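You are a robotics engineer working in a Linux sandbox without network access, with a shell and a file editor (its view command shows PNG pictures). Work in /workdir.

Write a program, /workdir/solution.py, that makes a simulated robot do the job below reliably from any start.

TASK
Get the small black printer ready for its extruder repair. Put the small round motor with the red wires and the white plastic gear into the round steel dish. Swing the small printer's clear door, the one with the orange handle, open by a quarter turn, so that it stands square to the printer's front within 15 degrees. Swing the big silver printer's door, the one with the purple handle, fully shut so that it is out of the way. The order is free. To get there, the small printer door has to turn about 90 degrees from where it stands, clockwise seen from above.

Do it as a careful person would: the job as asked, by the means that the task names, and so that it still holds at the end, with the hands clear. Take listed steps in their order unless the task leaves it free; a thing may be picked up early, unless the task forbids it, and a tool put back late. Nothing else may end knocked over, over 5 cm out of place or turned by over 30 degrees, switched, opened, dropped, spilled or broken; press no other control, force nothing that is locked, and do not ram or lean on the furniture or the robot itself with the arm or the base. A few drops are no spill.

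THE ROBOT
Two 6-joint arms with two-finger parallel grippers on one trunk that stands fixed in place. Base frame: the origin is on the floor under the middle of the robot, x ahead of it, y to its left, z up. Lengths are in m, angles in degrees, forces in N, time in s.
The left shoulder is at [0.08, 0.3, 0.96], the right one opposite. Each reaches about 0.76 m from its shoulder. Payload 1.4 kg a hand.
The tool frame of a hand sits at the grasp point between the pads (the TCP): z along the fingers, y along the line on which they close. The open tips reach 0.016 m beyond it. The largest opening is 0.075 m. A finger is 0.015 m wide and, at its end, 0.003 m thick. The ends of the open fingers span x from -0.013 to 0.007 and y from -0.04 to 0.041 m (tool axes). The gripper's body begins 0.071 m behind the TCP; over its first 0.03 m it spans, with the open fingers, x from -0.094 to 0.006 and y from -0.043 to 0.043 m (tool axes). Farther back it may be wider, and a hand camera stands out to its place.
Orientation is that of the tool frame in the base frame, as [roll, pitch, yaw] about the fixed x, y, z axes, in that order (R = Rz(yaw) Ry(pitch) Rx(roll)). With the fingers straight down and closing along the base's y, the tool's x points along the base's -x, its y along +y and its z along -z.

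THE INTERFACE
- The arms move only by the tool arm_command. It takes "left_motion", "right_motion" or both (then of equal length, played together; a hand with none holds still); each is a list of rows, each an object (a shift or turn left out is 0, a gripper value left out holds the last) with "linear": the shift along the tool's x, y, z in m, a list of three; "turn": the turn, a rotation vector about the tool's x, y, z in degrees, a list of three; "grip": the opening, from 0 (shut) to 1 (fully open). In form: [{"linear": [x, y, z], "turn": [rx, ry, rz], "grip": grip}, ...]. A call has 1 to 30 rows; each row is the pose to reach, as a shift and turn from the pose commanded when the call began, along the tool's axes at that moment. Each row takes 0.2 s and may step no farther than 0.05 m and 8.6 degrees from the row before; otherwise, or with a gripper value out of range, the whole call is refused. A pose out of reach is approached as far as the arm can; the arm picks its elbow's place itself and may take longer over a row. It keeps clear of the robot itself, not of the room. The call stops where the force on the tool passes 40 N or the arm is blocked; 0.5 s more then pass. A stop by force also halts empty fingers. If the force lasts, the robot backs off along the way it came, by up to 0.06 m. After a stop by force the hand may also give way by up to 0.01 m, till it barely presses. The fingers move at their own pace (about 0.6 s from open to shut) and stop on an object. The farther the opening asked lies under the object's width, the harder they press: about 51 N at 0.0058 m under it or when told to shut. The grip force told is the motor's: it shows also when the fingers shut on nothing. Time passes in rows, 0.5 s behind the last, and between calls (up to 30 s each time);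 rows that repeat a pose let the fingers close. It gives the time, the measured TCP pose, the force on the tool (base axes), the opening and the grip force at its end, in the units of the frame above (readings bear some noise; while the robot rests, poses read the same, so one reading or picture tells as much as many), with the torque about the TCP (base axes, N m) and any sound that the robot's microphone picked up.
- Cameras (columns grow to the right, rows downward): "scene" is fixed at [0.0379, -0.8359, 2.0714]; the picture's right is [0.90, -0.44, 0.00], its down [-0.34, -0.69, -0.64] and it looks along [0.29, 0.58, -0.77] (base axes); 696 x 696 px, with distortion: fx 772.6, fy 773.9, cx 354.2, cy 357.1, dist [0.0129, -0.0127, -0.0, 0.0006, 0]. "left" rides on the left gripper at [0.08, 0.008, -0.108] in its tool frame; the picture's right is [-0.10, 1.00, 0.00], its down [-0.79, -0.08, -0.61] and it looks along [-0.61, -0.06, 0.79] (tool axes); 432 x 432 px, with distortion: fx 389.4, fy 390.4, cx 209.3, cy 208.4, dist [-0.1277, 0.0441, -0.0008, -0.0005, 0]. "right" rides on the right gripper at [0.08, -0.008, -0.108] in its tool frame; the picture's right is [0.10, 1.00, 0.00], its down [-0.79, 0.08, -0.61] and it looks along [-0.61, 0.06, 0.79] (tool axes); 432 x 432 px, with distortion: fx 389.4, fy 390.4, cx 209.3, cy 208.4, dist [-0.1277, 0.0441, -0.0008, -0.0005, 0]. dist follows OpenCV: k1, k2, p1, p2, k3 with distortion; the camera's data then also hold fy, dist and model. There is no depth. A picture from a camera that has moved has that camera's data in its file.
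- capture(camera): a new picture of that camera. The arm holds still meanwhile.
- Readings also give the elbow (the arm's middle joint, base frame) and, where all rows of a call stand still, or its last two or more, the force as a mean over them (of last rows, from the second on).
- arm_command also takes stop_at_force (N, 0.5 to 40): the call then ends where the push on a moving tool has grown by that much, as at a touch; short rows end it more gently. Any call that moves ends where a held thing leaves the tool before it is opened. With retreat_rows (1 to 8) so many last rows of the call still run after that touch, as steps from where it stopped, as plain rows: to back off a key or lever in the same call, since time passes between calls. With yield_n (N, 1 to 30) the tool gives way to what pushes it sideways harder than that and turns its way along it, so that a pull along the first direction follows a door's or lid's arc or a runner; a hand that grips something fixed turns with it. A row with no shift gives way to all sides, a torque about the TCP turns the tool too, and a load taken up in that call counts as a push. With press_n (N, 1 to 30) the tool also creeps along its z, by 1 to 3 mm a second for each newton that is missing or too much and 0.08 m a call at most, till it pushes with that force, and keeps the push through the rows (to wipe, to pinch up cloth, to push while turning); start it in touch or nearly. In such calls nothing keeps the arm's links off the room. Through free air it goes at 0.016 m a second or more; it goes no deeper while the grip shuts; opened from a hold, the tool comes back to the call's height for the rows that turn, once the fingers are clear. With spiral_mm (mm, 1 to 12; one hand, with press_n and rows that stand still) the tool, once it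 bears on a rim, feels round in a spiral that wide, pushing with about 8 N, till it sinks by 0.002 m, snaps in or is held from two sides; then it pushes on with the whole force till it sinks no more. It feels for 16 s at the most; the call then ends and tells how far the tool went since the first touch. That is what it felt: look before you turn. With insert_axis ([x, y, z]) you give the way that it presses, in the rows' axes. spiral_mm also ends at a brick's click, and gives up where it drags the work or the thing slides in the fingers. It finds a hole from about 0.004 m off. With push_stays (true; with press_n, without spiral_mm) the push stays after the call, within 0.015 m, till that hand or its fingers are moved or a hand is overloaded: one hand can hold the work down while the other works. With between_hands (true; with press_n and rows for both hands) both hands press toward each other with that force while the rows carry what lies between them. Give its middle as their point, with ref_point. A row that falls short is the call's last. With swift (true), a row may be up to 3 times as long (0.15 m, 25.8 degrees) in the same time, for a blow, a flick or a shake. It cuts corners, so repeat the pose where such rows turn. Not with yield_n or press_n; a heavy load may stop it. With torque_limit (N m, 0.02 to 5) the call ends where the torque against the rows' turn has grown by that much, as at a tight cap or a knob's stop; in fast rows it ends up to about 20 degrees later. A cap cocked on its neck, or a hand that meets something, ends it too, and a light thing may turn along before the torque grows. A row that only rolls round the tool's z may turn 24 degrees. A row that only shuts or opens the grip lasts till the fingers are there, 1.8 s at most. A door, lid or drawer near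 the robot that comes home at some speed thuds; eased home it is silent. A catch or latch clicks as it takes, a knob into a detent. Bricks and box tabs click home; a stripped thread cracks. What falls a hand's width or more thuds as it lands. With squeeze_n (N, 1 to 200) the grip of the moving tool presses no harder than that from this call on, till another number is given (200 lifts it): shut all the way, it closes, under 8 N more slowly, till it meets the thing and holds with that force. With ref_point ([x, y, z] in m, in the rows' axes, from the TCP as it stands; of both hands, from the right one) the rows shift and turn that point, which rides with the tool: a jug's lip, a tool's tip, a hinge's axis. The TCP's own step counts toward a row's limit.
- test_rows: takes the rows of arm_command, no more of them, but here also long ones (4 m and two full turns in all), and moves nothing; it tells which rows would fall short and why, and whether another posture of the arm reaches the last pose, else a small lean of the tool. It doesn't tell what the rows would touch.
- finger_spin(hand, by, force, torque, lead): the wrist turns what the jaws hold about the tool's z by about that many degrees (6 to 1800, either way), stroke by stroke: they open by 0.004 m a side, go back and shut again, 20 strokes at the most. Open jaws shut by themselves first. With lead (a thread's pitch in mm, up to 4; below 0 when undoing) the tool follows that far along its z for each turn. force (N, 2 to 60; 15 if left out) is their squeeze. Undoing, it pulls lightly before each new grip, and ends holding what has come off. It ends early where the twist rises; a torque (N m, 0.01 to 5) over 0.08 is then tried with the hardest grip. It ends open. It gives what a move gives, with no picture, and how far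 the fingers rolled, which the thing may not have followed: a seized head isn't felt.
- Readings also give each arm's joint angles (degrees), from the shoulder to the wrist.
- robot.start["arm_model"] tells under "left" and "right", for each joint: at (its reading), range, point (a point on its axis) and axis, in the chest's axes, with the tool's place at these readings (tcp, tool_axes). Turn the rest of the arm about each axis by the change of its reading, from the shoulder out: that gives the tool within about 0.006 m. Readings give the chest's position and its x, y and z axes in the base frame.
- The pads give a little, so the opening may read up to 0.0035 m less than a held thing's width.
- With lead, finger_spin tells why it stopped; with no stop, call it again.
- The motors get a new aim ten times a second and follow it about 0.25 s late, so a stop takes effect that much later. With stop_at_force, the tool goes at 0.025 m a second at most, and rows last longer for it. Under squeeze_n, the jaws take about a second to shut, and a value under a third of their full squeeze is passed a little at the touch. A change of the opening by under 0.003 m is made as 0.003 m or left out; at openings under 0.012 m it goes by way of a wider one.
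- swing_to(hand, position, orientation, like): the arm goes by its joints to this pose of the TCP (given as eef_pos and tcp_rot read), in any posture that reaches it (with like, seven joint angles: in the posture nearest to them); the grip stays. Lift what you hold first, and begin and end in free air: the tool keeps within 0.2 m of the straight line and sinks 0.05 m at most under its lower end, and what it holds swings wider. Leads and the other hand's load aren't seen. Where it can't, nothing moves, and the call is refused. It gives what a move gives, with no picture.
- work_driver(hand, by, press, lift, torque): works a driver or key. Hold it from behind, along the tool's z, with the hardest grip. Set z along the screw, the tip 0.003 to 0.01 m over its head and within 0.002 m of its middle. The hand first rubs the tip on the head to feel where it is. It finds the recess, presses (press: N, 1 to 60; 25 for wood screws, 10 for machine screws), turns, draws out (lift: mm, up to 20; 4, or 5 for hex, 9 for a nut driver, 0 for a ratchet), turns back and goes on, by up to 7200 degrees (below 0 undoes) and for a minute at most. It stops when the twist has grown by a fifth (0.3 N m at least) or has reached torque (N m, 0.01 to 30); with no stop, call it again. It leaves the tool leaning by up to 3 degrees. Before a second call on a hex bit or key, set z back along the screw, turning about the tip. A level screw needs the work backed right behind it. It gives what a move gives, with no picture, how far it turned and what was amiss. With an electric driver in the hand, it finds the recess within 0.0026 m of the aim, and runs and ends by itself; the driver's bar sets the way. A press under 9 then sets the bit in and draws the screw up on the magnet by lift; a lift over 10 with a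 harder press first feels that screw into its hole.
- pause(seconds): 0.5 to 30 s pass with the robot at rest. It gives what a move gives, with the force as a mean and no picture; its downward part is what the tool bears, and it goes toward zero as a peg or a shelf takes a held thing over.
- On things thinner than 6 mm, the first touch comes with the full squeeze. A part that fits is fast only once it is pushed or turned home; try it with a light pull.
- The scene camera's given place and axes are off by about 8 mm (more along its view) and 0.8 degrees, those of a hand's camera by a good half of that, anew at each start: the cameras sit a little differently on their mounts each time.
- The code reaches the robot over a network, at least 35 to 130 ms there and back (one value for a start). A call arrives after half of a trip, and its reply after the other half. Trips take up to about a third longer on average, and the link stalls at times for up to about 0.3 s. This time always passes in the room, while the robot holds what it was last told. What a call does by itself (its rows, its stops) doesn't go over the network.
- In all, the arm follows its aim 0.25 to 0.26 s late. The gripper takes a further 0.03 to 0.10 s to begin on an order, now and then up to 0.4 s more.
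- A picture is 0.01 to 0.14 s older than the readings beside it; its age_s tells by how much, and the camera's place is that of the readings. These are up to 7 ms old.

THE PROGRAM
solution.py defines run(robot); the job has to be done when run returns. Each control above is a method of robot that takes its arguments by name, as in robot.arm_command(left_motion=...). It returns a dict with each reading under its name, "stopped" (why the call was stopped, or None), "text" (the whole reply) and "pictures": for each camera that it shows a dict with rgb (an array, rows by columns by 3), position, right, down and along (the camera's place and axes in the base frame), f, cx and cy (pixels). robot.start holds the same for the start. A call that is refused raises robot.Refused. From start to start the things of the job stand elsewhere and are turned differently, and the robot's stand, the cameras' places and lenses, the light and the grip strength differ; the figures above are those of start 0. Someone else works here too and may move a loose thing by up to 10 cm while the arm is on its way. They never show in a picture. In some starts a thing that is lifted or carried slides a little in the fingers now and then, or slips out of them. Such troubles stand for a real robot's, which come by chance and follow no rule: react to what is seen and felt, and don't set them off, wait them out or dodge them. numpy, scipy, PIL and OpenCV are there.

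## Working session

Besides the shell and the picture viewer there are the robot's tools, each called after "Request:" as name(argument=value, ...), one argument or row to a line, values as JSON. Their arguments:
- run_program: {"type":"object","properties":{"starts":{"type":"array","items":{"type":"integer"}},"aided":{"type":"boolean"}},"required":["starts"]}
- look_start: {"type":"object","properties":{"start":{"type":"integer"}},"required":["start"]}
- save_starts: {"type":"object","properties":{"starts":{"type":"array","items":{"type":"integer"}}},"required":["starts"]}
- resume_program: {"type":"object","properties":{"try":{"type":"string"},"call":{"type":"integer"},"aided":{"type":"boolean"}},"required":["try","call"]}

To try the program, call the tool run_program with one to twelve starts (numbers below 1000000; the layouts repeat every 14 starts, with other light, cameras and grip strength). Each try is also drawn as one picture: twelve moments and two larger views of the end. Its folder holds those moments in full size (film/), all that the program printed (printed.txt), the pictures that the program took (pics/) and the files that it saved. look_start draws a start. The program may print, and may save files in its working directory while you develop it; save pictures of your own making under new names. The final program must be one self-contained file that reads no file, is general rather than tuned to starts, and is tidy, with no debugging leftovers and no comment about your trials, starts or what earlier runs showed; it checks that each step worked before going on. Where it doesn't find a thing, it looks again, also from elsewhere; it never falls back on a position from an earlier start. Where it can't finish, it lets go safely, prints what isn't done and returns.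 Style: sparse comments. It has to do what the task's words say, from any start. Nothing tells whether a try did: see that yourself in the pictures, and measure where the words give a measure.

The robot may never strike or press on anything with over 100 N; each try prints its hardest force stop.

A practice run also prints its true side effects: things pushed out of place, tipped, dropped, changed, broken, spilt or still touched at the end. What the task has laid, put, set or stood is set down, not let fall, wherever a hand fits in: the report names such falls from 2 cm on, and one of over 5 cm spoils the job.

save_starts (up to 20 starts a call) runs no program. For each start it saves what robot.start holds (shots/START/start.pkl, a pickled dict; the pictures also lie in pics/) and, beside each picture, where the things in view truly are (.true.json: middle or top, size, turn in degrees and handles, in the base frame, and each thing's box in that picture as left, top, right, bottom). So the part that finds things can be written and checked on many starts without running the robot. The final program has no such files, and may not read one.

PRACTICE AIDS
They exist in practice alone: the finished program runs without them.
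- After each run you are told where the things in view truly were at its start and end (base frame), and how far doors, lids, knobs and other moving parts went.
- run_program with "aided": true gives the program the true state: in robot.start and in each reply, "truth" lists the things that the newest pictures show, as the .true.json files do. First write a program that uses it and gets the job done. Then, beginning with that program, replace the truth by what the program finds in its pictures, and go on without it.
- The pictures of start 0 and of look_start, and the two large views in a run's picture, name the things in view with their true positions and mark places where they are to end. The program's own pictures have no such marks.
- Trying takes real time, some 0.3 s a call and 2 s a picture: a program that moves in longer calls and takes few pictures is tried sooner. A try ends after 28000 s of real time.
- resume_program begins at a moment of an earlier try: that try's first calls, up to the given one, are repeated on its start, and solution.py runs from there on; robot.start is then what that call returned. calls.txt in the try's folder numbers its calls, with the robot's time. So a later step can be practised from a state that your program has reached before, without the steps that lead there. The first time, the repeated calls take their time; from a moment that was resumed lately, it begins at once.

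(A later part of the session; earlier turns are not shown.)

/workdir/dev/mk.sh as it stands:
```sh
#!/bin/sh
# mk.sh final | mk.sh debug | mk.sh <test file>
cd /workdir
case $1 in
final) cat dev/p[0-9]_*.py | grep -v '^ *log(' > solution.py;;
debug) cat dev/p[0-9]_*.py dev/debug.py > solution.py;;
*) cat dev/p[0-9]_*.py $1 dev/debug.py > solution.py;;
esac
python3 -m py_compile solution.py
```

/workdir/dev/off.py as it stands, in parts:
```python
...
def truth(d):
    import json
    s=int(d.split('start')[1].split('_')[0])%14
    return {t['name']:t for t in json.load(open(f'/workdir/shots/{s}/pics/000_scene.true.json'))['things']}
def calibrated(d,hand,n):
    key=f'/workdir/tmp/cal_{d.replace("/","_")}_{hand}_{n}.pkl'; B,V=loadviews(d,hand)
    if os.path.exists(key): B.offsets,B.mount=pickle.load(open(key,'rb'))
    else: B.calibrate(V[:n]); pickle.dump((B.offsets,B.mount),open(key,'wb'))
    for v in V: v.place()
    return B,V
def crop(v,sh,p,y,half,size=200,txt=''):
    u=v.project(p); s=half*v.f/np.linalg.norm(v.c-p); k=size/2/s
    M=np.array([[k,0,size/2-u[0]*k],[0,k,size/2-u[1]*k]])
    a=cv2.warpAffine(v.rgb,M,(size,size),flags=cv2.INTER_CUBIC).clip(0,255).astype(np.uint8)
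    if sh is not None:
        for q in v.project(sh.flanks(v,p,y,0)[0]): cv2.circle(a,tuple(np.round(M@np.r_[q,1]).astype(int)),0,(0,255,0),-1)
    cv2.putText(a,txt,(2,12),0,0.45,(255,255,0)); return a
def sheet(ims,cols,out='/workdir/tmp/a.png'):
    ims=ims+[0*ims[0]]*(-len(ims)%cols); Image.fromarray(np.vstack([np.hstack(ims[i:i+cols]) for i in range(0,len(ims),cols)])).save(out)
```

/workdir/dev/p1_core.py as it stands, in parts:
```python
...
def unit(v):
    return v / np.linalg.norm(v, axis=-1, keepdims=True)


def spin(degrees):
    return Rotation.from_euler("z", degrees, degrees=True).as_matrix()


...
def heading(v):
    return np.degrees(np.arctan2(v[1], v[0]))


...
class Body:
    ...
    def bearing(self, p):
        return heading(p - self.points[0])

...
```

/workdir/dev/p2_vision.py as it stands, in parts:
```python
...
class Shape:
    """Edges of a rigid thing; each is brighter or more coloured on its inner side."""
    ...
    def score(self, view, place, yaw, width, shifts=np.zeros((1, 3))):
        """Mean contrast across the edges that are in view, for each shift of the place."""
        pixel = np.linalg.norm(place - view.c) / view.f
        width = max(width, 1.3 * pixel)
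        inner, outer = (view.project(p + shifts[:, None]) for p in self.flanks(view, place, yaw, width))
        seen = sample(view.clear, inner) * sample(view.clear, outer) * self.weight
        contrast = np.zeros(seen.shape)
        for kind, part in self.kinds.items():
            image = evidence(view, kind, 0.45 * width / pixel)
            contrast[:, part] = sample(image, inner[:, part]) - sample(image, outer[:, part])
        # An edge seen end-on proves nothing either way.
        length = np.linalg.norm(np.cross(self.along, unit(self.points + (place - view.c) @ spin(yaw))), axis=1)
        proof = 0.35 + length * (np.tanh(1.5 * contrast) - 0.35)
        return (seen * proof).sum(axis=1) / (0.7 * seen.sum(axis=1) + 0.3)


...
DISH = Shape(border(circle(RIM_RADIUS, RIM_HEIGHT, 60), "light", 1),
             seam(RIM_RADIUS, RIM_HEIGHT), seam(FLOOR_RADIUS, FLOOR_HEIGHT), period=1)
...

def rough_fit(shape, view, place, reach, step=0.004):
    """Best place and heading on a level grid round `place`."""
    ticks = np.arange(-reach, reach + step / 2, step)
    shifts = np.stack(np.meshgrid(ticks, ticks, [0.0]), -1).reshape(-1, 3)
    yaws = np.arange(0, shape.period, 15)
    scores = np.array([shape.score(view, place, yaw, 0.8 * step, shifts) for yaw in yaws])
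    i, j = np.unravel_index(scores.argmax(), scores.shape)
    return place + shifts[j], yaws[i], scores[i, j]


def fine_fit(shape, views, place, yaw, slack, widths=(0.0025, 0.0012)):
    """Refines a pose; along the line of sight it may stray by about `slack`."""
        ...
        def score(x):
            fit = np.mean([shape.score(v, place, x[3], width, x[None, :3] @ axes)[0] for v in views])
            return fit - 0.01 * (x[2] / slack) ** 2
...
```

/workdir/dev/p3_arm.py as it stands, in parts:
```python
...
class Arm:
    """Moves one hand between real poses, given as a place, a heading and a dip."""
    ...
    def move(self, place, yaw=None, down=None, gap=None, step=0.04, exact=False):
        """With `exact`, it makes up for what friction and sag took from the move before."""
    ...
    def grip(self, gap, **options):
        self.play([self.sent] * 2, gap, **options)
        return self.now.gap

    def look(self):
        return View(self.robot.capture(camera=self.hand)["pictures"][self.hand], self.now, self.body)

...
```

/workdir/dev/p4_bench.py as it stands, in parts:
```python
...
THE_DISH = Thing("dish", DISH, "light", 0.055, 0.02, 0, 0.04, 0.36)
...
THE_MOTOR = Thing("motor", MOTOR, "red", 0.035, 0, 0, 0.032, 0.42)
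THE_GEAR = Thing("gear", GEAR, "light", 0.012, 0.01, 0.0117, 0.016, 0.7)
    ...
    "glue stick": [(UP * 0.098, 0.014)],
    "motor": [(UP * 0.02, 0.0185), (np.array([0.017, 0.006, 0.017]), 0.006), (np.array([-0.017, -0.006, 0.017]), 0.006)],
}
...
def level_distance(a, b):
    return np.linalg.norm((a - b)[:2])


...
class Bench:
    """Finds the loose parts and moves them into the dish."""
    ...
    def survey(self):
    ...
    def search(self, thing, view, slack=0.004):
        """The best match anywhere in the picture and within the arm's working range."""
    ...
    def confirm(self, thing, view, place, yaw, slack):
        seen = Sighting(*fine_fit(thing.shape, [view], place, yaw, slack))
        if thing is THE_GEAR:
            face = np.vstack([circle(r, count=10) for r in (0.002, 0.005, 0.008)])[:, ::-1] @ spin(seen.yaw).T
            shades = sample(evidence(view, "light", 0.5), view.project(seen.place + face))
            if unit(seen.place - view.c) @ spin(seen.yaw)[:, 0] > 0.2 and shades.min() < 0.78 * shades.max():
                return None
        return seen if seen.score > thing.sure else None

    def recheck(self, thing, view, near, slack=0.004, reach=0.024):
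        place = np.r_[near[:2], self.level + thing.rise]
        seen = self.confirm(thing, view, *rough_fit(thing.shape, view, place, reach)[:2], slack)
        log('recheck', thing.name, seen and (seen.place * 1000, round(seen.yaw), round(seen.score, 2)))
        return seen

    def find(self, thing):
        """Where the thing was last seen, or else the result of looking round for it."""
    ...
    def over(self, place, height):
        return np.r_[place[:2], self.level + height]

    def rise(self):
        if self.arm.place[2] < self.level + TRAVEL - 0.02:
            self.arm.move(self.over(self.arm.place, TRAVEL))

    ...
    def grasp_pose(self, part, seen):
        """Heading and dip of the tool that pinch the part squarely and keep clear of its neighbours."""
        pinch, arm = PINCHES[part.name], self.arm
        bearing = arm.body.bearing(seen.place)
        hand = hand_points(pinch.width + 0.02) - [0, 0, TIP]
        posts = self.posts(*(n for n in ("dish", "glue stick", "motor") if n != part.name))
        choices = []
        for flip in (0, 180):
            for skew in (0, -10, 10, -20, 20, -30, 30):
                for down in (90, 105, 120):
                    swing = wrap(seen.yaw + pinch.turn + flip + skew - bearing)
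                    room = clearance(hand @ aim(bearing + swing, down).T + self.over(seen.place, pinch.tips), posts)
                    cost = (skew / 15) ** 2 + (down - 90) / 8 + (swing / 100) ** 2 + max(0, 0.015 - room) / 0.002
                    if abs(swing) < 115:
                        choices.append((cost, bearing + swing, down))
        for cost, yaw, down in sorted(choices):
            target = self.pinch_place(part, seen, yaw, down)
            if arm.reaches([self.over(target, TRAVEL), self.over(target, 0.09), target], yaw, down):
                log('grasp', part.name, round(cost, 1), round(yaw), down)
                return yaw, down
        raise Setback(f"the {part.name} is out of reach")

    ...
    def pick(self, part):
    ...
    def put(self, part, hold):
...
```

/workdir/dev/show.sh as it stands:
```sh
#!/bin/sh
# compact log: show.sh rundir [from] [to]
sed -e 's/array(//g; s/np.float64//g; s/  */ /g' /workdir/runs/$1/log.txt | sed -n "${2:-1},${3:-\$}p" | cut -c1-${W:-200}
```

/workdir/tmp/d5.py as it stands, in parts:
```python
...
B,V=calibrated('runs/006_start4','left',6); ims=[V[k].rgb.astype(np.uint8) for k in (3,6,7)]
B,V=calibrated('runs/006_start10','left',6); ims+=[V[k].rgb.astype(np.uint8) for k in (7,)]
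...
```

```bash
cd /workdir; python3 - <<'E'
p='dev/p2_vision.py'; s=open(p).read()
s=s.replace('''        # An edge seen end-on proves nothing either way.
        length = np.linalg.norm(np.cross(self.along, unit(self.points + (place - view.c) @ spin(yaw))), axis=1)
        proof = 0.35 + length * (np.tanh(1.5 * contrast) - 0.35)
''','''        # A tube seen end-on proves nothing either way.
        length = np.linalg.norm(np.cross(self.along, unit(self.points + (place - view.c) @ spin(yaw))), axis=1)
        proof = 0.35 + np.where(self.radius > 0.001, length, 1) * (np.tanh(1.5 * contrast) - 0.35)
''')
open(p,'w').write(s)
E
cat > tmp/q.py <<'E'
exec(open('/workdir/dev/off.py').read())
def log(*a): pass
import re
ims=[]
for d,i in [('011_start3',8),('011_start11',8),('011_start2',12),('011_start6',14),('007_start10',13),('011_start1',8)]:
    d='runs/'+d; B,V=calibrated(d,'left',6); txt=open(d+'/log.txt').read(); v=V[i]
    m=re.search(r'cap %d left\nrecheck dish (.*)'%i,txt).group(1); print(d,m)
    lvl=float(re.search(r'level (\S+)',txt).group(1)); p=np.r_[v.truth['steel parts dish']['centre'][:2],lvl]
    best=max((fine_fit(DISH,[v],p+[a,b,0],0,0.008) for a in(-.01,-.005,0,.005,.01) for b in(-.01,-.005,0,.005,.01)),key=lambda f:f[2]); print('  best',best[0]*1000,round(best[2],2),'lvl',lvl)
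    ims.append(crop(v,DISH,best[0],0,0.08,330))
    for step in (0.004,0.003,0.002):
        t=time.time(); ticks=np.arange(-.1,.101,step); sh=np.stack(np.meshgrid(ticks,ticks,[0.]),-1).reshape(-1,3)
        sc=DISH.score(v,p,0,0.8*step,sh); near=np.linalg.norm((sh+p-best[0])[:,:2],axis=1)<0.005; print('  ',step,round(sc[near].max(),2),round(sc[~near].max(),2),round(time.time()-t,1))
sheet(ims,3)
E
python3 tmp/q.py | sed 's/np.float64//g'
```

```text
runs/011_start3 (array([285.9, 147.8, 752.7]), 1, (0.5))
  best [285.8 147.7 752.6] 0.51 lvl 0.7449180895984356
   0.004 0.05 0.14 0.3
   0.003 0.11 0.16 0.4
   0.002 0.12 0.12 0.9
runs/011_start11 None
  best [428.2 236.9 747.1] 0.33 lvl 0.7399704803850696
   0.004 0.16 0.14 0.2
   0.003 0.14 0.13 0.4
   0.002 0.13 0.11 0.8
runs/011_start2 (array([322.9, 185.9, 749.6]), 1, (0.44))
  best [322.9 185.9 749.7] 0.45 lvl 0.7453807629336789
   0.004 0.27 0.24 0.2
   0.003 0.2 0.17 0.4
   0.002 0.18 0.12 0.8
runs/011_start6 (array([302.5, 252. , 752. ]), 5, (0.59))
  best [302.5 252.  752. ] 0.6 lvl 0.7468934256745534
   0.004 0.26 0.14 0.2
   0.003 0.14 0.16 0.3
   0.002 0.19 0.14 0.8
runs/007_start10 (array([354.8, 209.1, 747.1]), 2, (0.48))
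  best [354.8 209.1 747.1] 0.48 lvl 0.7481013384840387
   0.004 0.36 0.14 0.2
   0.003 0.37 0.13 0.4
   0.002 0.4 0.14 0.8
runs/011_start1 (array([391.9, 234.4, 748.3]), 4, (0.57))
  best [391.9 234.4 748.3] 0.59 lvl 0.7420018352710691
   0.004 0.39 0.16 0.2
   0.003 0.31 0.13 0.4
   0.002 0.26 0.12 0.9
```

View /workdir/tmp/a.png

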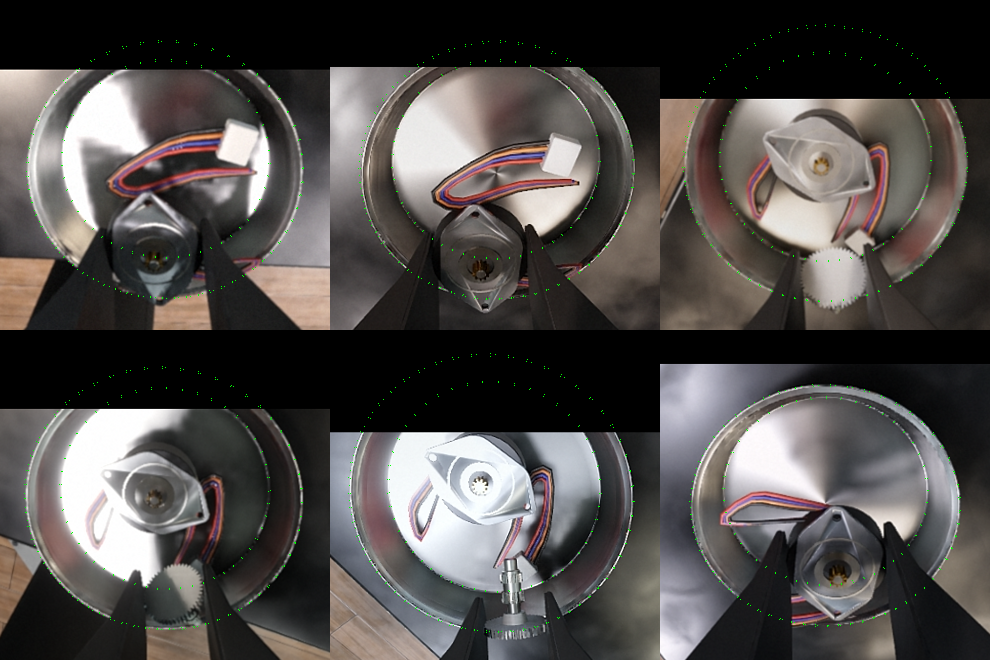

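```bash
cd /workdir; cat > tmp/q.py <<'E'
exec(open('/workdir/dev/off.py').read())
def log(*a): pass
ims=[]
for s in (0,1,2,5,6,7,11,3):
    d='runs/011_start%d'%s; B,V=calibrated(d,'left',6); v=V[-1]
    p=np.r_[v.truth['steel parts dish']['centre'][:2],0.77]; g=v.truth.get('white gear')
    ims.append(crop(v,None,p,0,0.065,300,f"{s} {g and g['tilt']}"))
sheet(ims,4)
E
python3 tmp/q.py;  W=150 dev/show.sh 011_start5 | tail -14 | head -9
```

```text
spots [(3, 74)]
 [52] l t79.8 n2 at [300.7 148.9 806.7] lag [ 2.9 -0.2 4.4] [-0.4 -0.2 -0.3] yaw 74 dn 90 F [ 0.7 -0.2 2.4] gap 23.4 
 [53] l t80.8 n2 at [297.7 148.4 789. ] lag [ 1.4 -1.5 3. ] [-0.4 -0.1 -0.3] yaw 74 dn 90 F [-0.6 1.3 2.3] gap 23.4 
 [54] l t81.5 n1 at [298.8 148.8 786.4] lag [ 1.1 -2.4 9.1] [-0.6 -0.1 -0.2] yaw 74 dn 90 F [-2.1 0.9 8.2] gap 23.4 
miss [-0.3 -0.9 6. ]
 [55] l t82.7 n2 at [299.3 148.8 782.2] lag [ 1.6 -2.4 4.9] [-0.4 -0.5 -0.3] yaw 74 dn 90 F [-0.9 0.6 3.9] gap 35.6 
 [56] l t83.9 n3 at [294.8 150.5 818.8] lag [-4.5 1.7 -3.3] [ 0.2 0.6 -0.2] yaw 74 dn 90 F [-2. 1.6 -3.3] gap 35.6 
PUT gear
 [57] l t84.9 n2 at [290.7 154. 898.6] lag [-4. 3.4 -3.5] [ 0.1 0.7 -0. ] yaw 74 dn 90 F [-3.7 0. -2.2] gap 35.6 
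```

View /workdir/tmp/a.png

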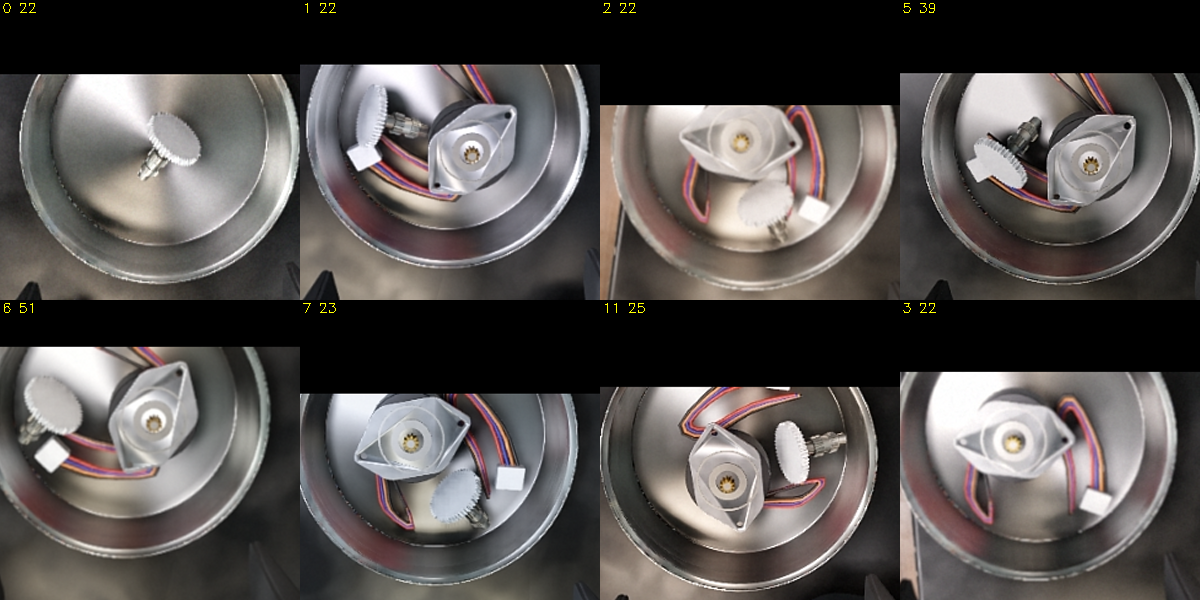

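```bash
cd /workdir
cat > tmp/q.py <<'E'
exec(open('/workdir/dev/off.py').read())
def log(*a): pass
ims=[]
d='runs/007_start8'; B,V=calibrated(d,'left',6)
for i in (8,9,10,12,13,14,33):
    v=V[i]; t=v.truth.get('small round motor')
    if i==10: print(t)
    ims.append(crop(v,None,np.array([.398,.18,.77]),0,0.06,300,f"{i} {(v.c*1000).round()}"))
ims.append(crop(V[7],None,np.array([.421,.071,.76]),0,0.06,300))
sheet(ims,4)
E
python3 tmp/q.py
```

```text
{'name': 'small round motor', 'centre': [0.405, 0.187, 0.781], 'size': [0.072, 0.071, 0.022], 'yaw': 105.0, 'tilt': 90, 'foot_top_z': [0.737, 0.826]}
```

View /workdir/tmp/a.png

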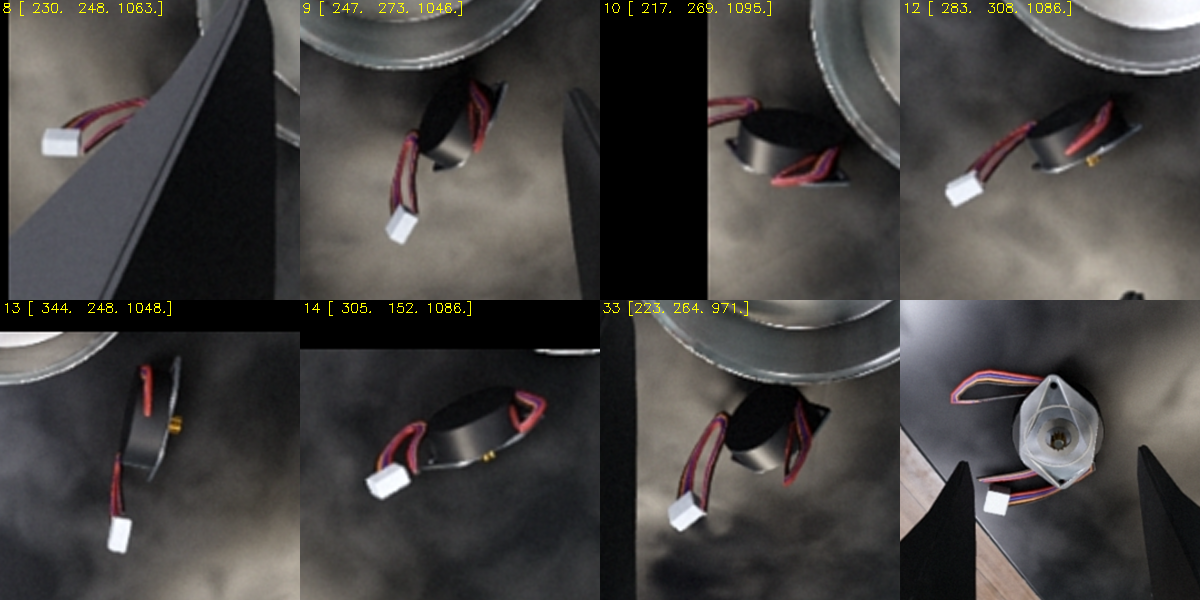

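```bash
cd /workdir
python3 - <<'E'
p='dev/p2_vision.py'; s=open(p).read()
s=s.replace('''def rough_fit(shape, view, place, reach, step=0.004):
    """Best place and heading on a level grid round `place`."""
    ticks = np.arange(-reach, reach + step / 2, step)
    shifts = np.stack(np.meshgrid(ticks, ticks, [0.0]), -1).reshape(-1, 3)
''','''def rough_fit(shape, view, place, reach, depths=(0.0,), step=0.004):
    """Best place and heading on a grid round `place`."""
    ticks = np.arange(-reach, reach + step / 2, step)
    shifts = np.stack(np.meshgrid(ticks, ticks, depths), -1).reshape(-1, 3)
''')
open(p,'w').write(s)
p='dev/p4_bench.py'; s=open(p).read()
s=s.replace("seen = self.confirm(thing, view, *rough_fit(thing.shape, view, place, reach)[:2], slack)","depths = np.linspace(-slack, slack, 5) if thing is THE_DISH else (0.0,)\n        seen = self.confirm(thing._replace(sure=thing.sure - 0.1), view, *rough_fit(thing.shape, view, place, reach, depths)[:2], slack)")
s=s.replace("if thing is THE_GEAR:\n            face","if thing.name == 'gear':\n            face")
s=s.replace("for down in (90, 105, 120):","for down in (80, 90, 105, 120):").replace("(down - 90) / 8","abs(down - 90) / 8")
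s=s.replace("(np.array([-0.017, -0.006, 0.017]), 0.006)],","(np.array([-0.017, -0.006, 0.017]), 0.006),\n              (np.array([-0.0415, 0.0165, 0.02]), 0.008)],")
open(p,'w').write(s)
E
cat > dev/t9.py <<'E'


def run(robot):
    L=Arm(robot,'left'); b=Bench(L); b.survey()
    rng=np.random.default_rng(int(abs(L.body.mount[0])*1e7))
    for part,nm in ((THE_MOTOR,'small round motor'),(THE_GEAR,'white gear')):
        for k in range(5):
            try:
                hold=b.pick(part); d=b.known['dish'].place; u=unit((hold.origin-d)*[1,1,0])
                off=rng.uniform(0.05,0.082) if k else rng.uniform(0.075,0.1)
                h=hold.origin[2]-b.level+0.042
                L.move(b.over(hold.origin,h),step=0.015); L.move(b.over(hold.origin,h),exact=True)
                y=L.body.bearing(d)+rng.uniform(-60,60)
                L.move(b.over(d+u*(off+0.03),h),y,step=0.025)
                L.move(b.over(d+u*(off-0.02),h),gap=L.now.gap+0.012,step=0.022)
            except Setback as e:
                log('SETBACK',e); L.grip(0.06); b.rise(); continue
            p=d+u*off; L.grip(0.075); b.rise()
            for h,dy in ((0.15,0),(0.11,-45),(0.11,45)):
                y=L.body.bearing(p)+dy
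                L.move(b.over(p,h)-spin(y)@[0.03,0,0],y,90); L.look()
            t=robot.truth[nm]; r=level_distance(np.array(t['centre']),np.array(robot.truth['steel parts dish']['centre']))
            log('DROP',part.name,'off',round(off*1000),'cap',robot.n-3,t['centre'],t['yaw'],'tilt',t['tilt'],'r',round(r*1000))
            b.rise()
            if r<0.05 or t['centre'][2]>0.7625: break
            b.known[part.name]=b.search(part,L.look())
            if not b.known[part.name]: break
E
dev/mk.sh dev/t9.py
```

```text
(no output)
```

Request:
run_program(
  starts=[14,15,16,17,18,19],
  aided=true,
)

```text
start 14: the program ran to its end; ended at 287 s after 242 calls; force stops 0; side effects: white gear was let fall 4 cm into its place; picture: runs/012_start14/film.png
truly, at the start (base frame, m): small round motor middle [0.483, 0.139, 0.76], turned -37.0 degrees; steel parts dish middle [0.39, 0.231, 0.766], turned 140.0 degrees; white gear middle [0.267, 0.283, 0.757], turned -53.0 degrees; small printer door middle [0.762, 0.281, 1.002], turned to 0.0 degrees (shut 0.0, open 115.0); big printer door middle [0.682, -0.415, 1.038], turned to 70.0 degrees (shut 0.0, open 160.0); glue stick middle [0.414, 0.428, 0.798], turned -45.0 degrees; label maker power button middle [0.569, 0.354, 0.79], slid to -0.0 (shut 0.0, open 0.002); label maker middle [0.582, 0.322, 0.775], turned -31.0 degrees; printed block middle [0.417, 0.502, 0.76], turned -45.0 degrees; label maker print button middle [0.617, 0.325, 0.79], slid to -0.0 (shut 0.0, open 0.002); steel drive gear middle [0.586, 0.171, 0.754], turned -15.0 degrees; printer print button middle [0.64, -0.223, 0.796], slid to -0.0 (shut 0.0, open 0.002); printer heat button middle [0.654, -0.237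, 0.796], slid to -0.0 (shut 0.0, open 0.002); printed block middle [0.361, 0.559, 0.76], turned -45.0 degrees; printer home button middle [0.669, -0.251, 0.796], slid to -0.0 (shut 0.0, open 0.002); purple spacer middle [0.62, 0.17, 0.753], turned -3.0 degrees
truly, at the end (base frame, m): small round motor middle [0.442, 0.209, 0.76], turned -16.0 degrees; steel parts dish middle [0.424, 0.302, 0.766], turned 140.0 degrees; white gear middle [0.314, 0.273, 0.758], turned -65.0 degrees; small printer door middle [0.762, 0.281, 1.002], turned to 0.0 degrees (shut 0.0, open 115.0); big printer door middle [0.682, -0.415, 1.038], turned to 70.0 degrees (shut 0.0, open 160.0); glue stick middle [0.414, 0.428, 0.798], turned -45.0 degrees; printer print button middle [0.64, -0.223, 0.796], slid to -0.0 (shut 0.0, open 0.002); printer heat button middle [0.654, -0.237, 0.796], slid to -0.0 (shut 0.0, open 0.002); printer home button middle [0.669, -0.251, 0.796], slid to -0.0 (shut 0.0, open 0.002); printer bed button middle [0.683, -0.264, 0.796], slid to -0.0 (shut 0.0, open 0.002); label maker power button middle [0.569, 0.354, 0.79], slid to -0.0 (shut 0.0, open 0.002); printer light button middle [0.698, -0.278, 0.796], slid to -0.0 (shut 0.0, open 0.002); threaded rod middle [0.643, -0.102, 0.95], turned to -0.0 degrees (shut 0.0, open 360.0); steel drive gear middle [0.586, 0.171, 0.754], turned -15.0 degrees; label maker middle [0.582, 0.322, 0.775], turned -31.0 degrees; label maker print button middle [0.617, 0.325, 0.79], slid to -0.0 (shut 0.0, open 0.002)
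truly, parts that move: small printer door turns from 0 (shut) to 115 (open) degrees: 0 at the start, 0 to 0 on the way, 0 at the end; big printer door turns from 0 (shut) to 160 (open) degrees: 70 at the start, 70 to 70 on the way, 70 at the end; label maker power button slides from 0 (shut) to 2 (open) mm: -0 at the start, -0 to -0 on the way, -0 at the end; label maker print button slides from 0 (shut) to 2 (open) mm: -0 at the start, -0 to -0 on the way, -0 at the end; printer print button slides from 0 (shut) to 2 (open) mm: -0 at the start, -0 to -0 on the way, -0 at the end; printer heat button slides from 0 (shut) to 2 (open) mm: -0 at the start, -0 to -0 on the way, -0 at the end; printer home button slides from 0 (shut) to 2 (open) mm: -0 at the start, -0 to -0 on the way, -0 at the end; printer bed button slides from 0 (shut) to 2 (open) mm: -0 at the start, -0 to -0 on the way, -0 at the end

start 15: the program ran to its end; ended at 212 s after 175 calls; force stops 0; side effects: small round motor was let fall 4 cm into its place; white gear was let fall 3 cm into its place; picture: runs/012_start15/film.png
truly, at the start (base frame, m): small round motor middle [0.455, 0.083, 0.76], turned 102.0 degrees; steel parts dish middle [0.396, 0.233, 0.766], turned 41.0 degrees; white gear middle [0.258, 0.393, 0.757], turned 98.0 degrees; small printer door middle [0.762, 0.281, 1.002], turned to 0.0 degrees (shut 0.0, open 115.0); big printer door middle [0.682, -0.415, 1.038], turned to 70.0 degrees (shut 0.0, open 160.0); glue stick middle [0.414, 0.428, 0.798], turned -45.0 degrees; label maker power button middle [0.569, 0.354, 0.79], slid to -0.0 (shut 0.0, open 0.002); label maker middle [0.582, 0.322, 0.775], turned -31.0 degrees; printed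 block middle [0.417, 0.502, 0.76], turned -45.0 degrees; label maker print button middle [0.617, 0.325, 0.79], slid to -0.0 (shut 0.0, open 0.002); steel drive gear middle [0.586, 0.171, 0.754], turned -15.0 degrees; printer print button middle [0.64, -0.223, 0.796], slid to -0.0 (shut 0.0, open 0.002); printer heat button middle [0.654, -0.237, 0.796], slid to -0.0 (shut 0.0, open 0.002); printed block middle [0.361, 0.559, 0.76], turned -45.0 degrees; purple spacer middle [0.62, 0.17, 0.753], turned -3.0 degrees; printer home button middle [0.669, -0.251, 0.796], slid to -0.0 (shut 0.0, open 0.002)
truly, at the end (base frame, m): small round motor middle [0.419, 0.148, 0.76], turned -46.0 degrees; steel parts dish middle [0.432, 0.297, 0.766], turned 46.0 degrees; white gear middle [0.348, 0.292, 0.763], turned -137.0 degrees; small printer door middle [0.762, 0.281, 1.002], turned to 0.0 degrees (shut 0.0, open 115.0); big printer door middle [0.682, -0.415, 1.038], turned to 70.0 degrees (shut 0.0, open 160.0); glue stick middle [0.414, 0.428, 0.798], turned -45.0 degrees; printer print button middle [0.64, -0.223, 0.796], slid to -0.0 (shut 0.0, open 0.002); label maker power button middle [0.569, 0.354, 0.79], slid to -0.0 (shut 0.0, open 0.002); filament end middle [0.349, 0.498, 0.752], turned -37.0 degrees; printer heat button middle [0.654, -0.237, 0.796], slid to -0.0 (shut 0.0, open 0.002); printer home button middle [0.669, -0.251, 0.796], slid to -0.0 (shut 0.0, open 0.002); label maker middle [0.582, 0.322, 0.775], turned -31.0 degrees; printer bed button middle [0.683, -0.264, 0.796], slid to -0.0 (shut 0.0, open 0.002); steel drive gear middle [0.586, 0.171, 0.754], turned -15.0 degrees; label maker print button middle [0.617, 0.325, 0.79], slid to -0.0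 (shut 0.0, open 0.002); printer light button middle [0.698, -0.278, 0.796], slid to -0.0 (shut 0.0, open 0.002)
truly, parts that move: small printer door turns from 0 (shut) to 115 (open) degrees: 0 at the start, 0 to 0 on the way, 0 at the end; big printer door turns from 0 (shut) to 160 (open) degrees: 70 at the start, 70 to 70 on the way, 70 at the end; label maker power button slides from 0 (shut) to 2 (open) mm: -0 at the start, -0 to -0 on the way, -0 at the end; label maker print button slides from 0 (shut) to 2 (open) mm: -0 at the start, -0 to -0 on the way, -0 at the end; printer print button slides from 0 (shut) to 2 (open) mm: -0 at the start, -0 to -0 on the way, -0 at the end; printer heat button slides from 0 (shut) to 2 (open) mm: -0 at the start, -0 to -0 on the way, -0 at the end; printer home button slides from 0 (shut) to 2 (open) mm: -0 at the start, -0 to -0 on the way, -0 at the end; press handle slides from 0 (shut) to 58 (open) mm: -0 at the start, -0 to -0 on the way, -0 at the end

start 16: the program ran to its end; ended at 236 s after 188 calls; force stops 0; side effects: white gear was let fall 4 cm into its place; picture: runs/012_start16/film.png
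truly, at the start (base frame, m): small round motor middle [0.425, 0.129, 0.76], turned -143.0 degrees; steel parts dish middle [0.32, 0.186, 0.766], turned -140.0 degrees; white gear middle [0.253, 0.49, 0.757], turned 116.0 degrees; small printer door middle [0.727, 0.316, 1.002], turned to 0.0 degrees (shut 0.0, open 115.0); big printer door middle [0.646, -0.379, 1.038], turned to 70.0 degrees (shut 0.0, open 160.0); glue stick middle [0.378, 0.463, 0.798], turned -45.0 degrees; label maker power button middle [0.533, 0.389, 0.79], slid to -0.0 (shut 0.0, open 0.002); label maker middle [0.547, 0.357, 0.775], turned -31.0 degrees; label maker print button middle [0.582, 0.36, 0.79], slid to -0.0 (shut 0.0, open 0.002); steel drive gear middle [0.551, 0.206, 0.754], turned -15.0 degrees; printer print button middle [0.604, -0.188, 0.796], slid to -0.0 (shut 0.0, open 0.002); purple spacer middle [0.584, 0.205, 0.753], turned -3.0 degrees; printer heat button middle [0.619, -0.202, 0.796], slid to -0.0 (shut 0.0, open 0.002); 34 mm screw middle [0.514, 0.112, 0.752], turned 96.0 degrees; shim ring middle [0.506, 0.106, 0.75], turned -35.0 degrees; printer home button middle [0.633, -0.215, 0.796], slid to -0.0 (shut 0.0, open 0.002)
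truly, at the end (base frame, m): small round motor middle [0.37, 0.12, 0.76], turned 91.0 degrees; steel parts dish middle [0.308, 0.173, 0.766], turned -147.0 degrees; white gear middle [0.304, 0.292, 0.758], turned 146.0 degrees; small printer door middle [0.727, 0.316, 1.002], turned to 0.0 degrees (shut 0.0, open 115.0); big printer door middle [0.646, -0.379, 1.038], turned to 70.0 degrees (shut 0.0, open 160.0); printer print button middle [0.604, -0.188, 0.796], slid to -0.0 (shut 0.0, open 0.002); printer heat button middle [0.619, -0.202, 0.796], slid to -0.0 (shut 0.0, open 0.002); printer home button middle [0.633, -0.215, 0.796], slid to -0.0 (shut 0.0, open 0.002); glue stick middle [0.378, 0.463, 0.798], turned -45.0 degrees; printer bed button middle [0.648, -0.229, 0.796], slid to -0.0 (shut 0.0, open 0.002); printer light button middle [0.663, -0.243, 0.796], slid to -0.0 (shut 0.0, open 0.002); 34 mm screw middle [0.514, 0.112, 0.752], turned 96.0 degrees; steel drive gear middle [0.551, 0.206, 0.754], turned -15.0 degrees; 10 mm screw middle [0.537, 0.126, 0.752], turned -59.0 degrees; 10 mm screw middle [0.542, 0.134, 0.752], turned -74.0 degrees; label maker power button middle [0.533, 0.389, 0.79], slid to -0.0 (shut 0.0, open 0.002)
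truly, parts that move: small printer door turns from 0 (shut) to 115 (open) degrees: 0 at the start, 0 to 0 on the way, 0 at the end; big printer door turns from 0 (shut) to 160 (open) degrees: 70 at the start, 70 to 70 on the way, 70 at the end; label maker power button slides from 0 (shut) to 2 (open) mm: -0 at the start, -0 to -0 on the way, -0 at the end; label maker print button slides from 0 (shut) to 2 (open) mm: -0 at the start, -0 to -0 on the way, -0 at the end; printer print button slides from 0 (shut) to 2 (open) mm: -0 at the start, -0 to -0 on the way, -0 at the end; printer heat button slides from 0 (shut) to 2 (open) mm: -0 at the start, -0 to -0 on the way, -0 at the end; printer home button slides from 0 (shut) to 2 (open) mm: -0 at the start, -0 to -0 on the way, -0 at the end; printer bed button slides from 0 (shut) to 2 (open) mm: -0 at the start, -0 to -0 on the way, -0 at the end

start 17: the program ran to its end; ended at 196 s after 157 calls; force stops 0; side effects: white gear was let fall 3 cm into its place; picture: runs/012_start17/film.png
truly, at the start (base frame, m): small round motor middle [0.412, 0.025, 0.76], turned -149.0 degrees; steel parts dish middle [0.291, 0.151, 0.766], turned 84.0 degrees; white gear middle [0.328, 0.332, 0.757], turned 127.0 degrees; small printer door middle [0.762, 0.21, 1.002], turned to 0.0 degrees (shut 0.0, open 115.0); big printer door middle [0.682, -0.485, 1.038], turned to 70.0 degrees (shut 0.0, open 160.0); glue stick middle [0.414, 0.357, 0.798], turned -45.0 degrees; large brass insert middle [0.417, 0.431, 0.772], slid to 0.0 (shut 0.0, open 0.006); printed block middle [0.417, 0.431, 0.76], turned -45.0 degrees; filament end middle [0.349, 0.428, 0.752], turned -37.0 degrees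; label maker power button middle [0.569, 0.283, 0.79], slid to -0.0 (shut 0.0, open 0.002); printed block middle [0.361, 0.488, 0.76], turned -45.0 degrees; label maker middle [0.582, 0.251, 0.775], turned -31.0 degrees; label maker print button middle [0.617, 0.254, 0.79], slid to -0.0 (shut 0.0, open 0.002); printer print button middle [0.64, -0.294, 0.796], slid to -0.0 (shut 0.0, open 0.002); printer heat button middle [0.654, -0.308, 0.796], slid to -0.0 (shut 0.0, open 0.002); brass standoff middle [0.536, -0.105, 0.752], turned -113.0 degrees
truly, at the end (base frame, m): small round motor middle [0.337, 0.102, 0.78], turned 9.0 degrees; steel parts dish middle [0.291, 0.152, 0.766], turned 84.0 degrees; white gear middle [0.298, 0.218, 0.763], turned 26.0 degrees; small printer door middle [0.762, 0.21, 1.002], turned to 0.0 degrees (shut 0.0, open 115.0); big printer door middle [0.682, -0.485, 1.038], turned to 70.0 degrees (shut 0.0, open 160.0); printer print button middle [0.64, -0.294, 0.796], slid to -0.0 (shut 0.0, open 0.002); printer heat button middle [0.654, -0.308, 0.796], slid to -0.0 (shut 0.0, open 0.002); brass standoff middle [0.536, -0.105, 0.752], turned -113.0 degrees; threaded rod middle [0.643, -0.173, 0.95], turned to -0.0 degrees (shut 0.0, open 360.0); printer home button middle [0.669, -0.321, 0.796], slid to -0.0 (shut 0.0, open 0.002); filament end middle [0.349, 0.428, 0.752], turned -37.0 degrees; printer bed button middle [0.683, -0.335, 0.796], slid to -0.0 (shut 0.0, open 0.002); printer light button middle [0.698, -0.349, 0.796], slid to -0.0 (shut 0.0, open 0.002); printed block middle [0.417, 0.431, 0.76], turned -45.0 degrees; screw gauge middle [0.571, -0.063, 0.751], turned 5.0 degrees; 18 mm screw middle [0.571, -0.044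, 0.752], turned 69.0 degrees
truly, parts that move: small printer door turns from 0 (shut) to 115 (open) degrees: 0 at the start, 0 to 0 on the way, 0 at the end; big printer door turns from 0 (shut) to 160 (open) degrees: 70 at the start, 70 to 70 on the way, 70 at the end; large brass insert slides from 0 (shut) to 6 (open) mm: 0 at the start, 0 to 0 on the way, 0 at the end; label maker power button slides from 0 (shut) to 2 (open) mm: -0 at the start, -0 to -0 on the way, -0 at the end; label maker print button slides from 0 (shut) to 2 (open) mm: -0 at the start, -0 to -0 on the way, -0 at the end; printer print button slides from 0 (shut) to 2 (open) mm: -0 at the start, -0 to -0 on the way, -0 at the end; printer heat button slides from 0 (shut) to 2 (open) mm: -0 at the start, -0 to -0 on the way, -0 at the end; threaded rod turns from 0 (shut) to 360 (open) degrees: -0 at the start, -0 to -0 on the way, -0 at the end

start 18: the program ran to its end; ended at 220 s after 174 calls; force stops 0; side effects: white gear was let fall 4 cm into its place; picture: runs/012_start18/film.png
truly, at the start (base frame, m): small round motor middle [0.442, 0.106, 0.76], turned 3.0 degrees; steel parts dish middle [0.354, 0.197, 0.766], turned -51.0 degrees; white gear middle [0.232, 0.322, 0.757], turned -158.0 degrees; small printer door middle [0.762, 0.281, 1.002], turned to 0.0 degrees (shut 0.0, open 115.0); big printer door middle [0.682, -0.415, 1.038], turned to 70.0 degrees (shut 0.0, open 160.0); glue stick middle [0.414, 0.428, 0.798], turned -45.0 degrees; label maker power button middle [0.569, 0.354, 0.79], slid to -0.0 (shut 0.0, open 0.002); label maker middle [0.582, 0.322, 0.775], turned -31.0 degrees; printed block middle [0.417, 0.502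, 0.76], turned -45.0 degrees; label maker print button middle [0.617, 0.325, 0.79], slid to -0.0 (shut 0.0, open 0.002); filament end middle [0.349, 0.498, 0.752], turned -37.0 degrees; steel drive gear middle [0.586, 0.171, 0.754], turned -15.0 degrees; printer print button middle [0.64, -0.223, 0.796], slid to -0.0 (shut 0.0, open 0.002); printer heat button middle [0.654, -0.237, 0.796], slid to -0.0 (shut 0.0, open 0.002); printed block middle [0.361, 0.559, 0.76], turned -45.0 degrees; purple spacer middle [0.62, 0.17, 0.753], turned -3.0 degrees
truly, at the end (base frame, m): small round motor middle [0.42, 0.155, 0.775], turned -34.0 degrees; steel parts dish middle [0.354, 0.197, 0.766], turned -51.0 degrees; white gear middle [0.246, 0.271, 0.758], turned 61.0 degrees; small printer door middle [0.762, 0.281, 1.002], turned to 0.0 degrees (shut 0.0, open 115.0); big printer door middle [0.682, -0.415, 1.038], turned to 70.0 degrees (shut 0.0, open 160.0); glue stick middle [0.414, 0.428, 0.798], turned -45.0 degrees; printer print button middle [0.64, -0.223, 0.796], slid to -0.0 (shut 0.0, open 0.002); printer heat button middle [0.654, -0.237, 0.796], slid to -0.0 (shut 0.0, open 0.002); printer home button middle [0.669, -0.251, 0.796], slid to -0.0 (shut 0.0, open 0.002); printer bed button middle [0.683, -0.264, 0.796], slid to -0.0 (shut 0.0, open 0.002); printer light button middle [0.698, -0.278, 0.796], slid to -0.0 (shut 0.0, open 0.002); filament end middle [0.349, 0.498, 0.752], turned -37.0 degrees; threaded rod middle [0.643, -0.102, 0.95], turned to -0.0 degrees (shut 0.0, open 360.0); label maker power button middle [0.569, 0.354, 0.79], slid to -0.0 (shut 0.0, open 0.002); 34 mm screw middle [0.55, 0.076, 0.752], turned 96.0 degrees; printed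 block middle [0.417, 0.502, 0.76], turned -45.0 degrees
truly, parts that move: small printer door turns from 0 (shut) to 115 (open) degrees: 0 at the start, 0 to 0 on the way, 0 at the end; big printer door turns from 0 (shut) to 160 (open) degrees: 70 at the start, 70 to 70 on the way, 70 at the end; label maker power button slides from 0 (shut) to 2 (open) mm: -0 at the start, -0 to -0 on the way, -0 at the end; label maker print button slides from 0 (shut) to 2 (open) mm: -0 at the start, -0 to -0 on the way, -0 at the end; printer print button slides from 0 (shut) to 2 (open) mm: -0 at the start, -0 to -0 on the way, -0 at the end; printer heat button slides from 0 (shut) to 2 (open) mm: -0 at the start, -0 to -0 on the way, -0 at the end; printer home button slides from 0 (shut) to 2 (open) mm: -0 at the start, -0 to -0 on the way, -0 at the end; press handle slides from 0 (shut) to 58 (open) mm: -0 at the start, -0 to -0 on the way, -0 at the end

start 19: the program ran to its end; ended at 230 s after 173 calls; force stops 0; side effects: small round motor was let fall 3 cm into its place; picture: runs/012_start19/film.png
truly, at the start (base frame, m): small round motor middle [0.464, 0.023, 0.76], turned 85.0 degrees; steel parts dish middle [0.308, 0.176, 0.766], turned 156.0 degrees; white gear middle [0.297, 0.4, 0.757], turned 134.0 degrees; small printer door middle [0.762, 0.21, 1.002], turned to 0.0 degrees (shut 0.0, open 115.0); big printer door middle [0.682, -0.485, 1.038], turned to 70.0 degrees (shut 0.0, open 160.0); glue stick middle [0.414, 0.357, 0.798], turned -45.0 degrees; large brass insert middle [0.417, 0.431, 0.772], slid to 0.0 (shut 0.0, open 0.006); printed block middle [0.417, 0.431, 0.76], turned -45.0 degrees; filament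 end middle [0.349, 0.428, 0.752], turned -37.0 degrees; label maker power button middle [0.569, 0.283, 0.79], slid to -0.0 (shut 0.0, open 0.002); printed block middle [0.361, 0.488, 0.76], turned -45.0 degrees; label maker middle [0.582, 0.251, 0.775], turned -31.0 degrees; label maker print button middle [0.617, 0.254, 0.79], slid to -0.0 (shut 0.0, open 0.002); printer print button middle [0.64, -0.294, 0.796], slid to -0.0 (shut 0.0, open 0.002); printer heat button middle [0.654, -0.308, 0.796], slid to -0.0 (shut 0.0, open 0.002); brass standoff middle [0.536, -0.105, 0.752], turned -113.0 degrees
truly, at the end (base frame, m): small round motor middle [0.37, 0.074, 0.76], turned 166.0 degrees; steel parts dish middle [0.315, 0.229, 0.766], turned 157.0 degrees; white gear middle [0.315, 0.262, 0.768], turned -178.0 degrees; small printer door middle [0.762, 0.21, 1.002], turned to 0.0 degrees (shut 0.0, open 115.0); big printer door middle [0.682, -0.485, 1.038], turned to 70.0 degrees (shut 0.0, open 160.0); glue stick middle [0.414, 0.357, 0.798], turned -45.0 degrees; printer print button middle [0.64, -0.294, 0.796], slid to -0.0 (shut 0.0, open 0.002); filament end middle [0.349, 0.428, 0.752], turned -37.0 degrees; printer heat button middle [0.654, -0.308, 0.796], slid to -0.0 (shut 0.0, open 0.002); brass standoff middle [0.536, -0.105, 0.752], turned -113.0 degrees; threaded rod middle [0.643, -0.173, 0.95], turned to -0.0 degrees (shut 0.0, open 360.0); printer home button middle [0.669, -0.321, 0.796], slid to -0.0 (shut 0.0, open 0.002); printed block middle [0.417, 0.431, 0.76], turned -45.0 degrees; 16 mm screw middle [0.52, -0.071, 0.752], turned -22.0 degrees; printer bed button middle [0.683, -0.335, 0.796], slid to -0.0 (shut 0.0, open 0.002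); label maker power button middle [0.569, 0.283, 0.79], slid to -0.0 (shut 0.0, open 0.002)
truly, parts that move: small printer door turns from 0 (shut) to 115 (open) degrees: 0 at the start, 0 to 0 on the way, 0 at the end; big printer door turns from 0 (shut) to 160 (open) degrees: 70 at the start, 70 to 70 on the way, 70 at the end; large brass insert slides from 0 (shut) to 6 (open) mm: 0 at the start, 0 to 0 on the way, 0 at the end; label maker power button slides from 0 (shut) to 2 (open) mm: -0 at the start, -0 to -0 on the way, -0 at the end; label maker print button slides from 0 (shut) to 2 (open) mm: -0 at the start, -0 to -0 on the way, -0 at the end; printer print button slides from 0 (shut) to 2 (open) mm: -0 at the start, -0 to -0 on the way, -0 at the end; printer heat button slides from 0 (shut) to 2 (open) mm: -0 at the start, -0 to -0 on the way, -0 at the end; press handle slides from 0 (shut) to 58 (open) mm: -0 at the start, -0 to -0 on the way, -0 at the end
```

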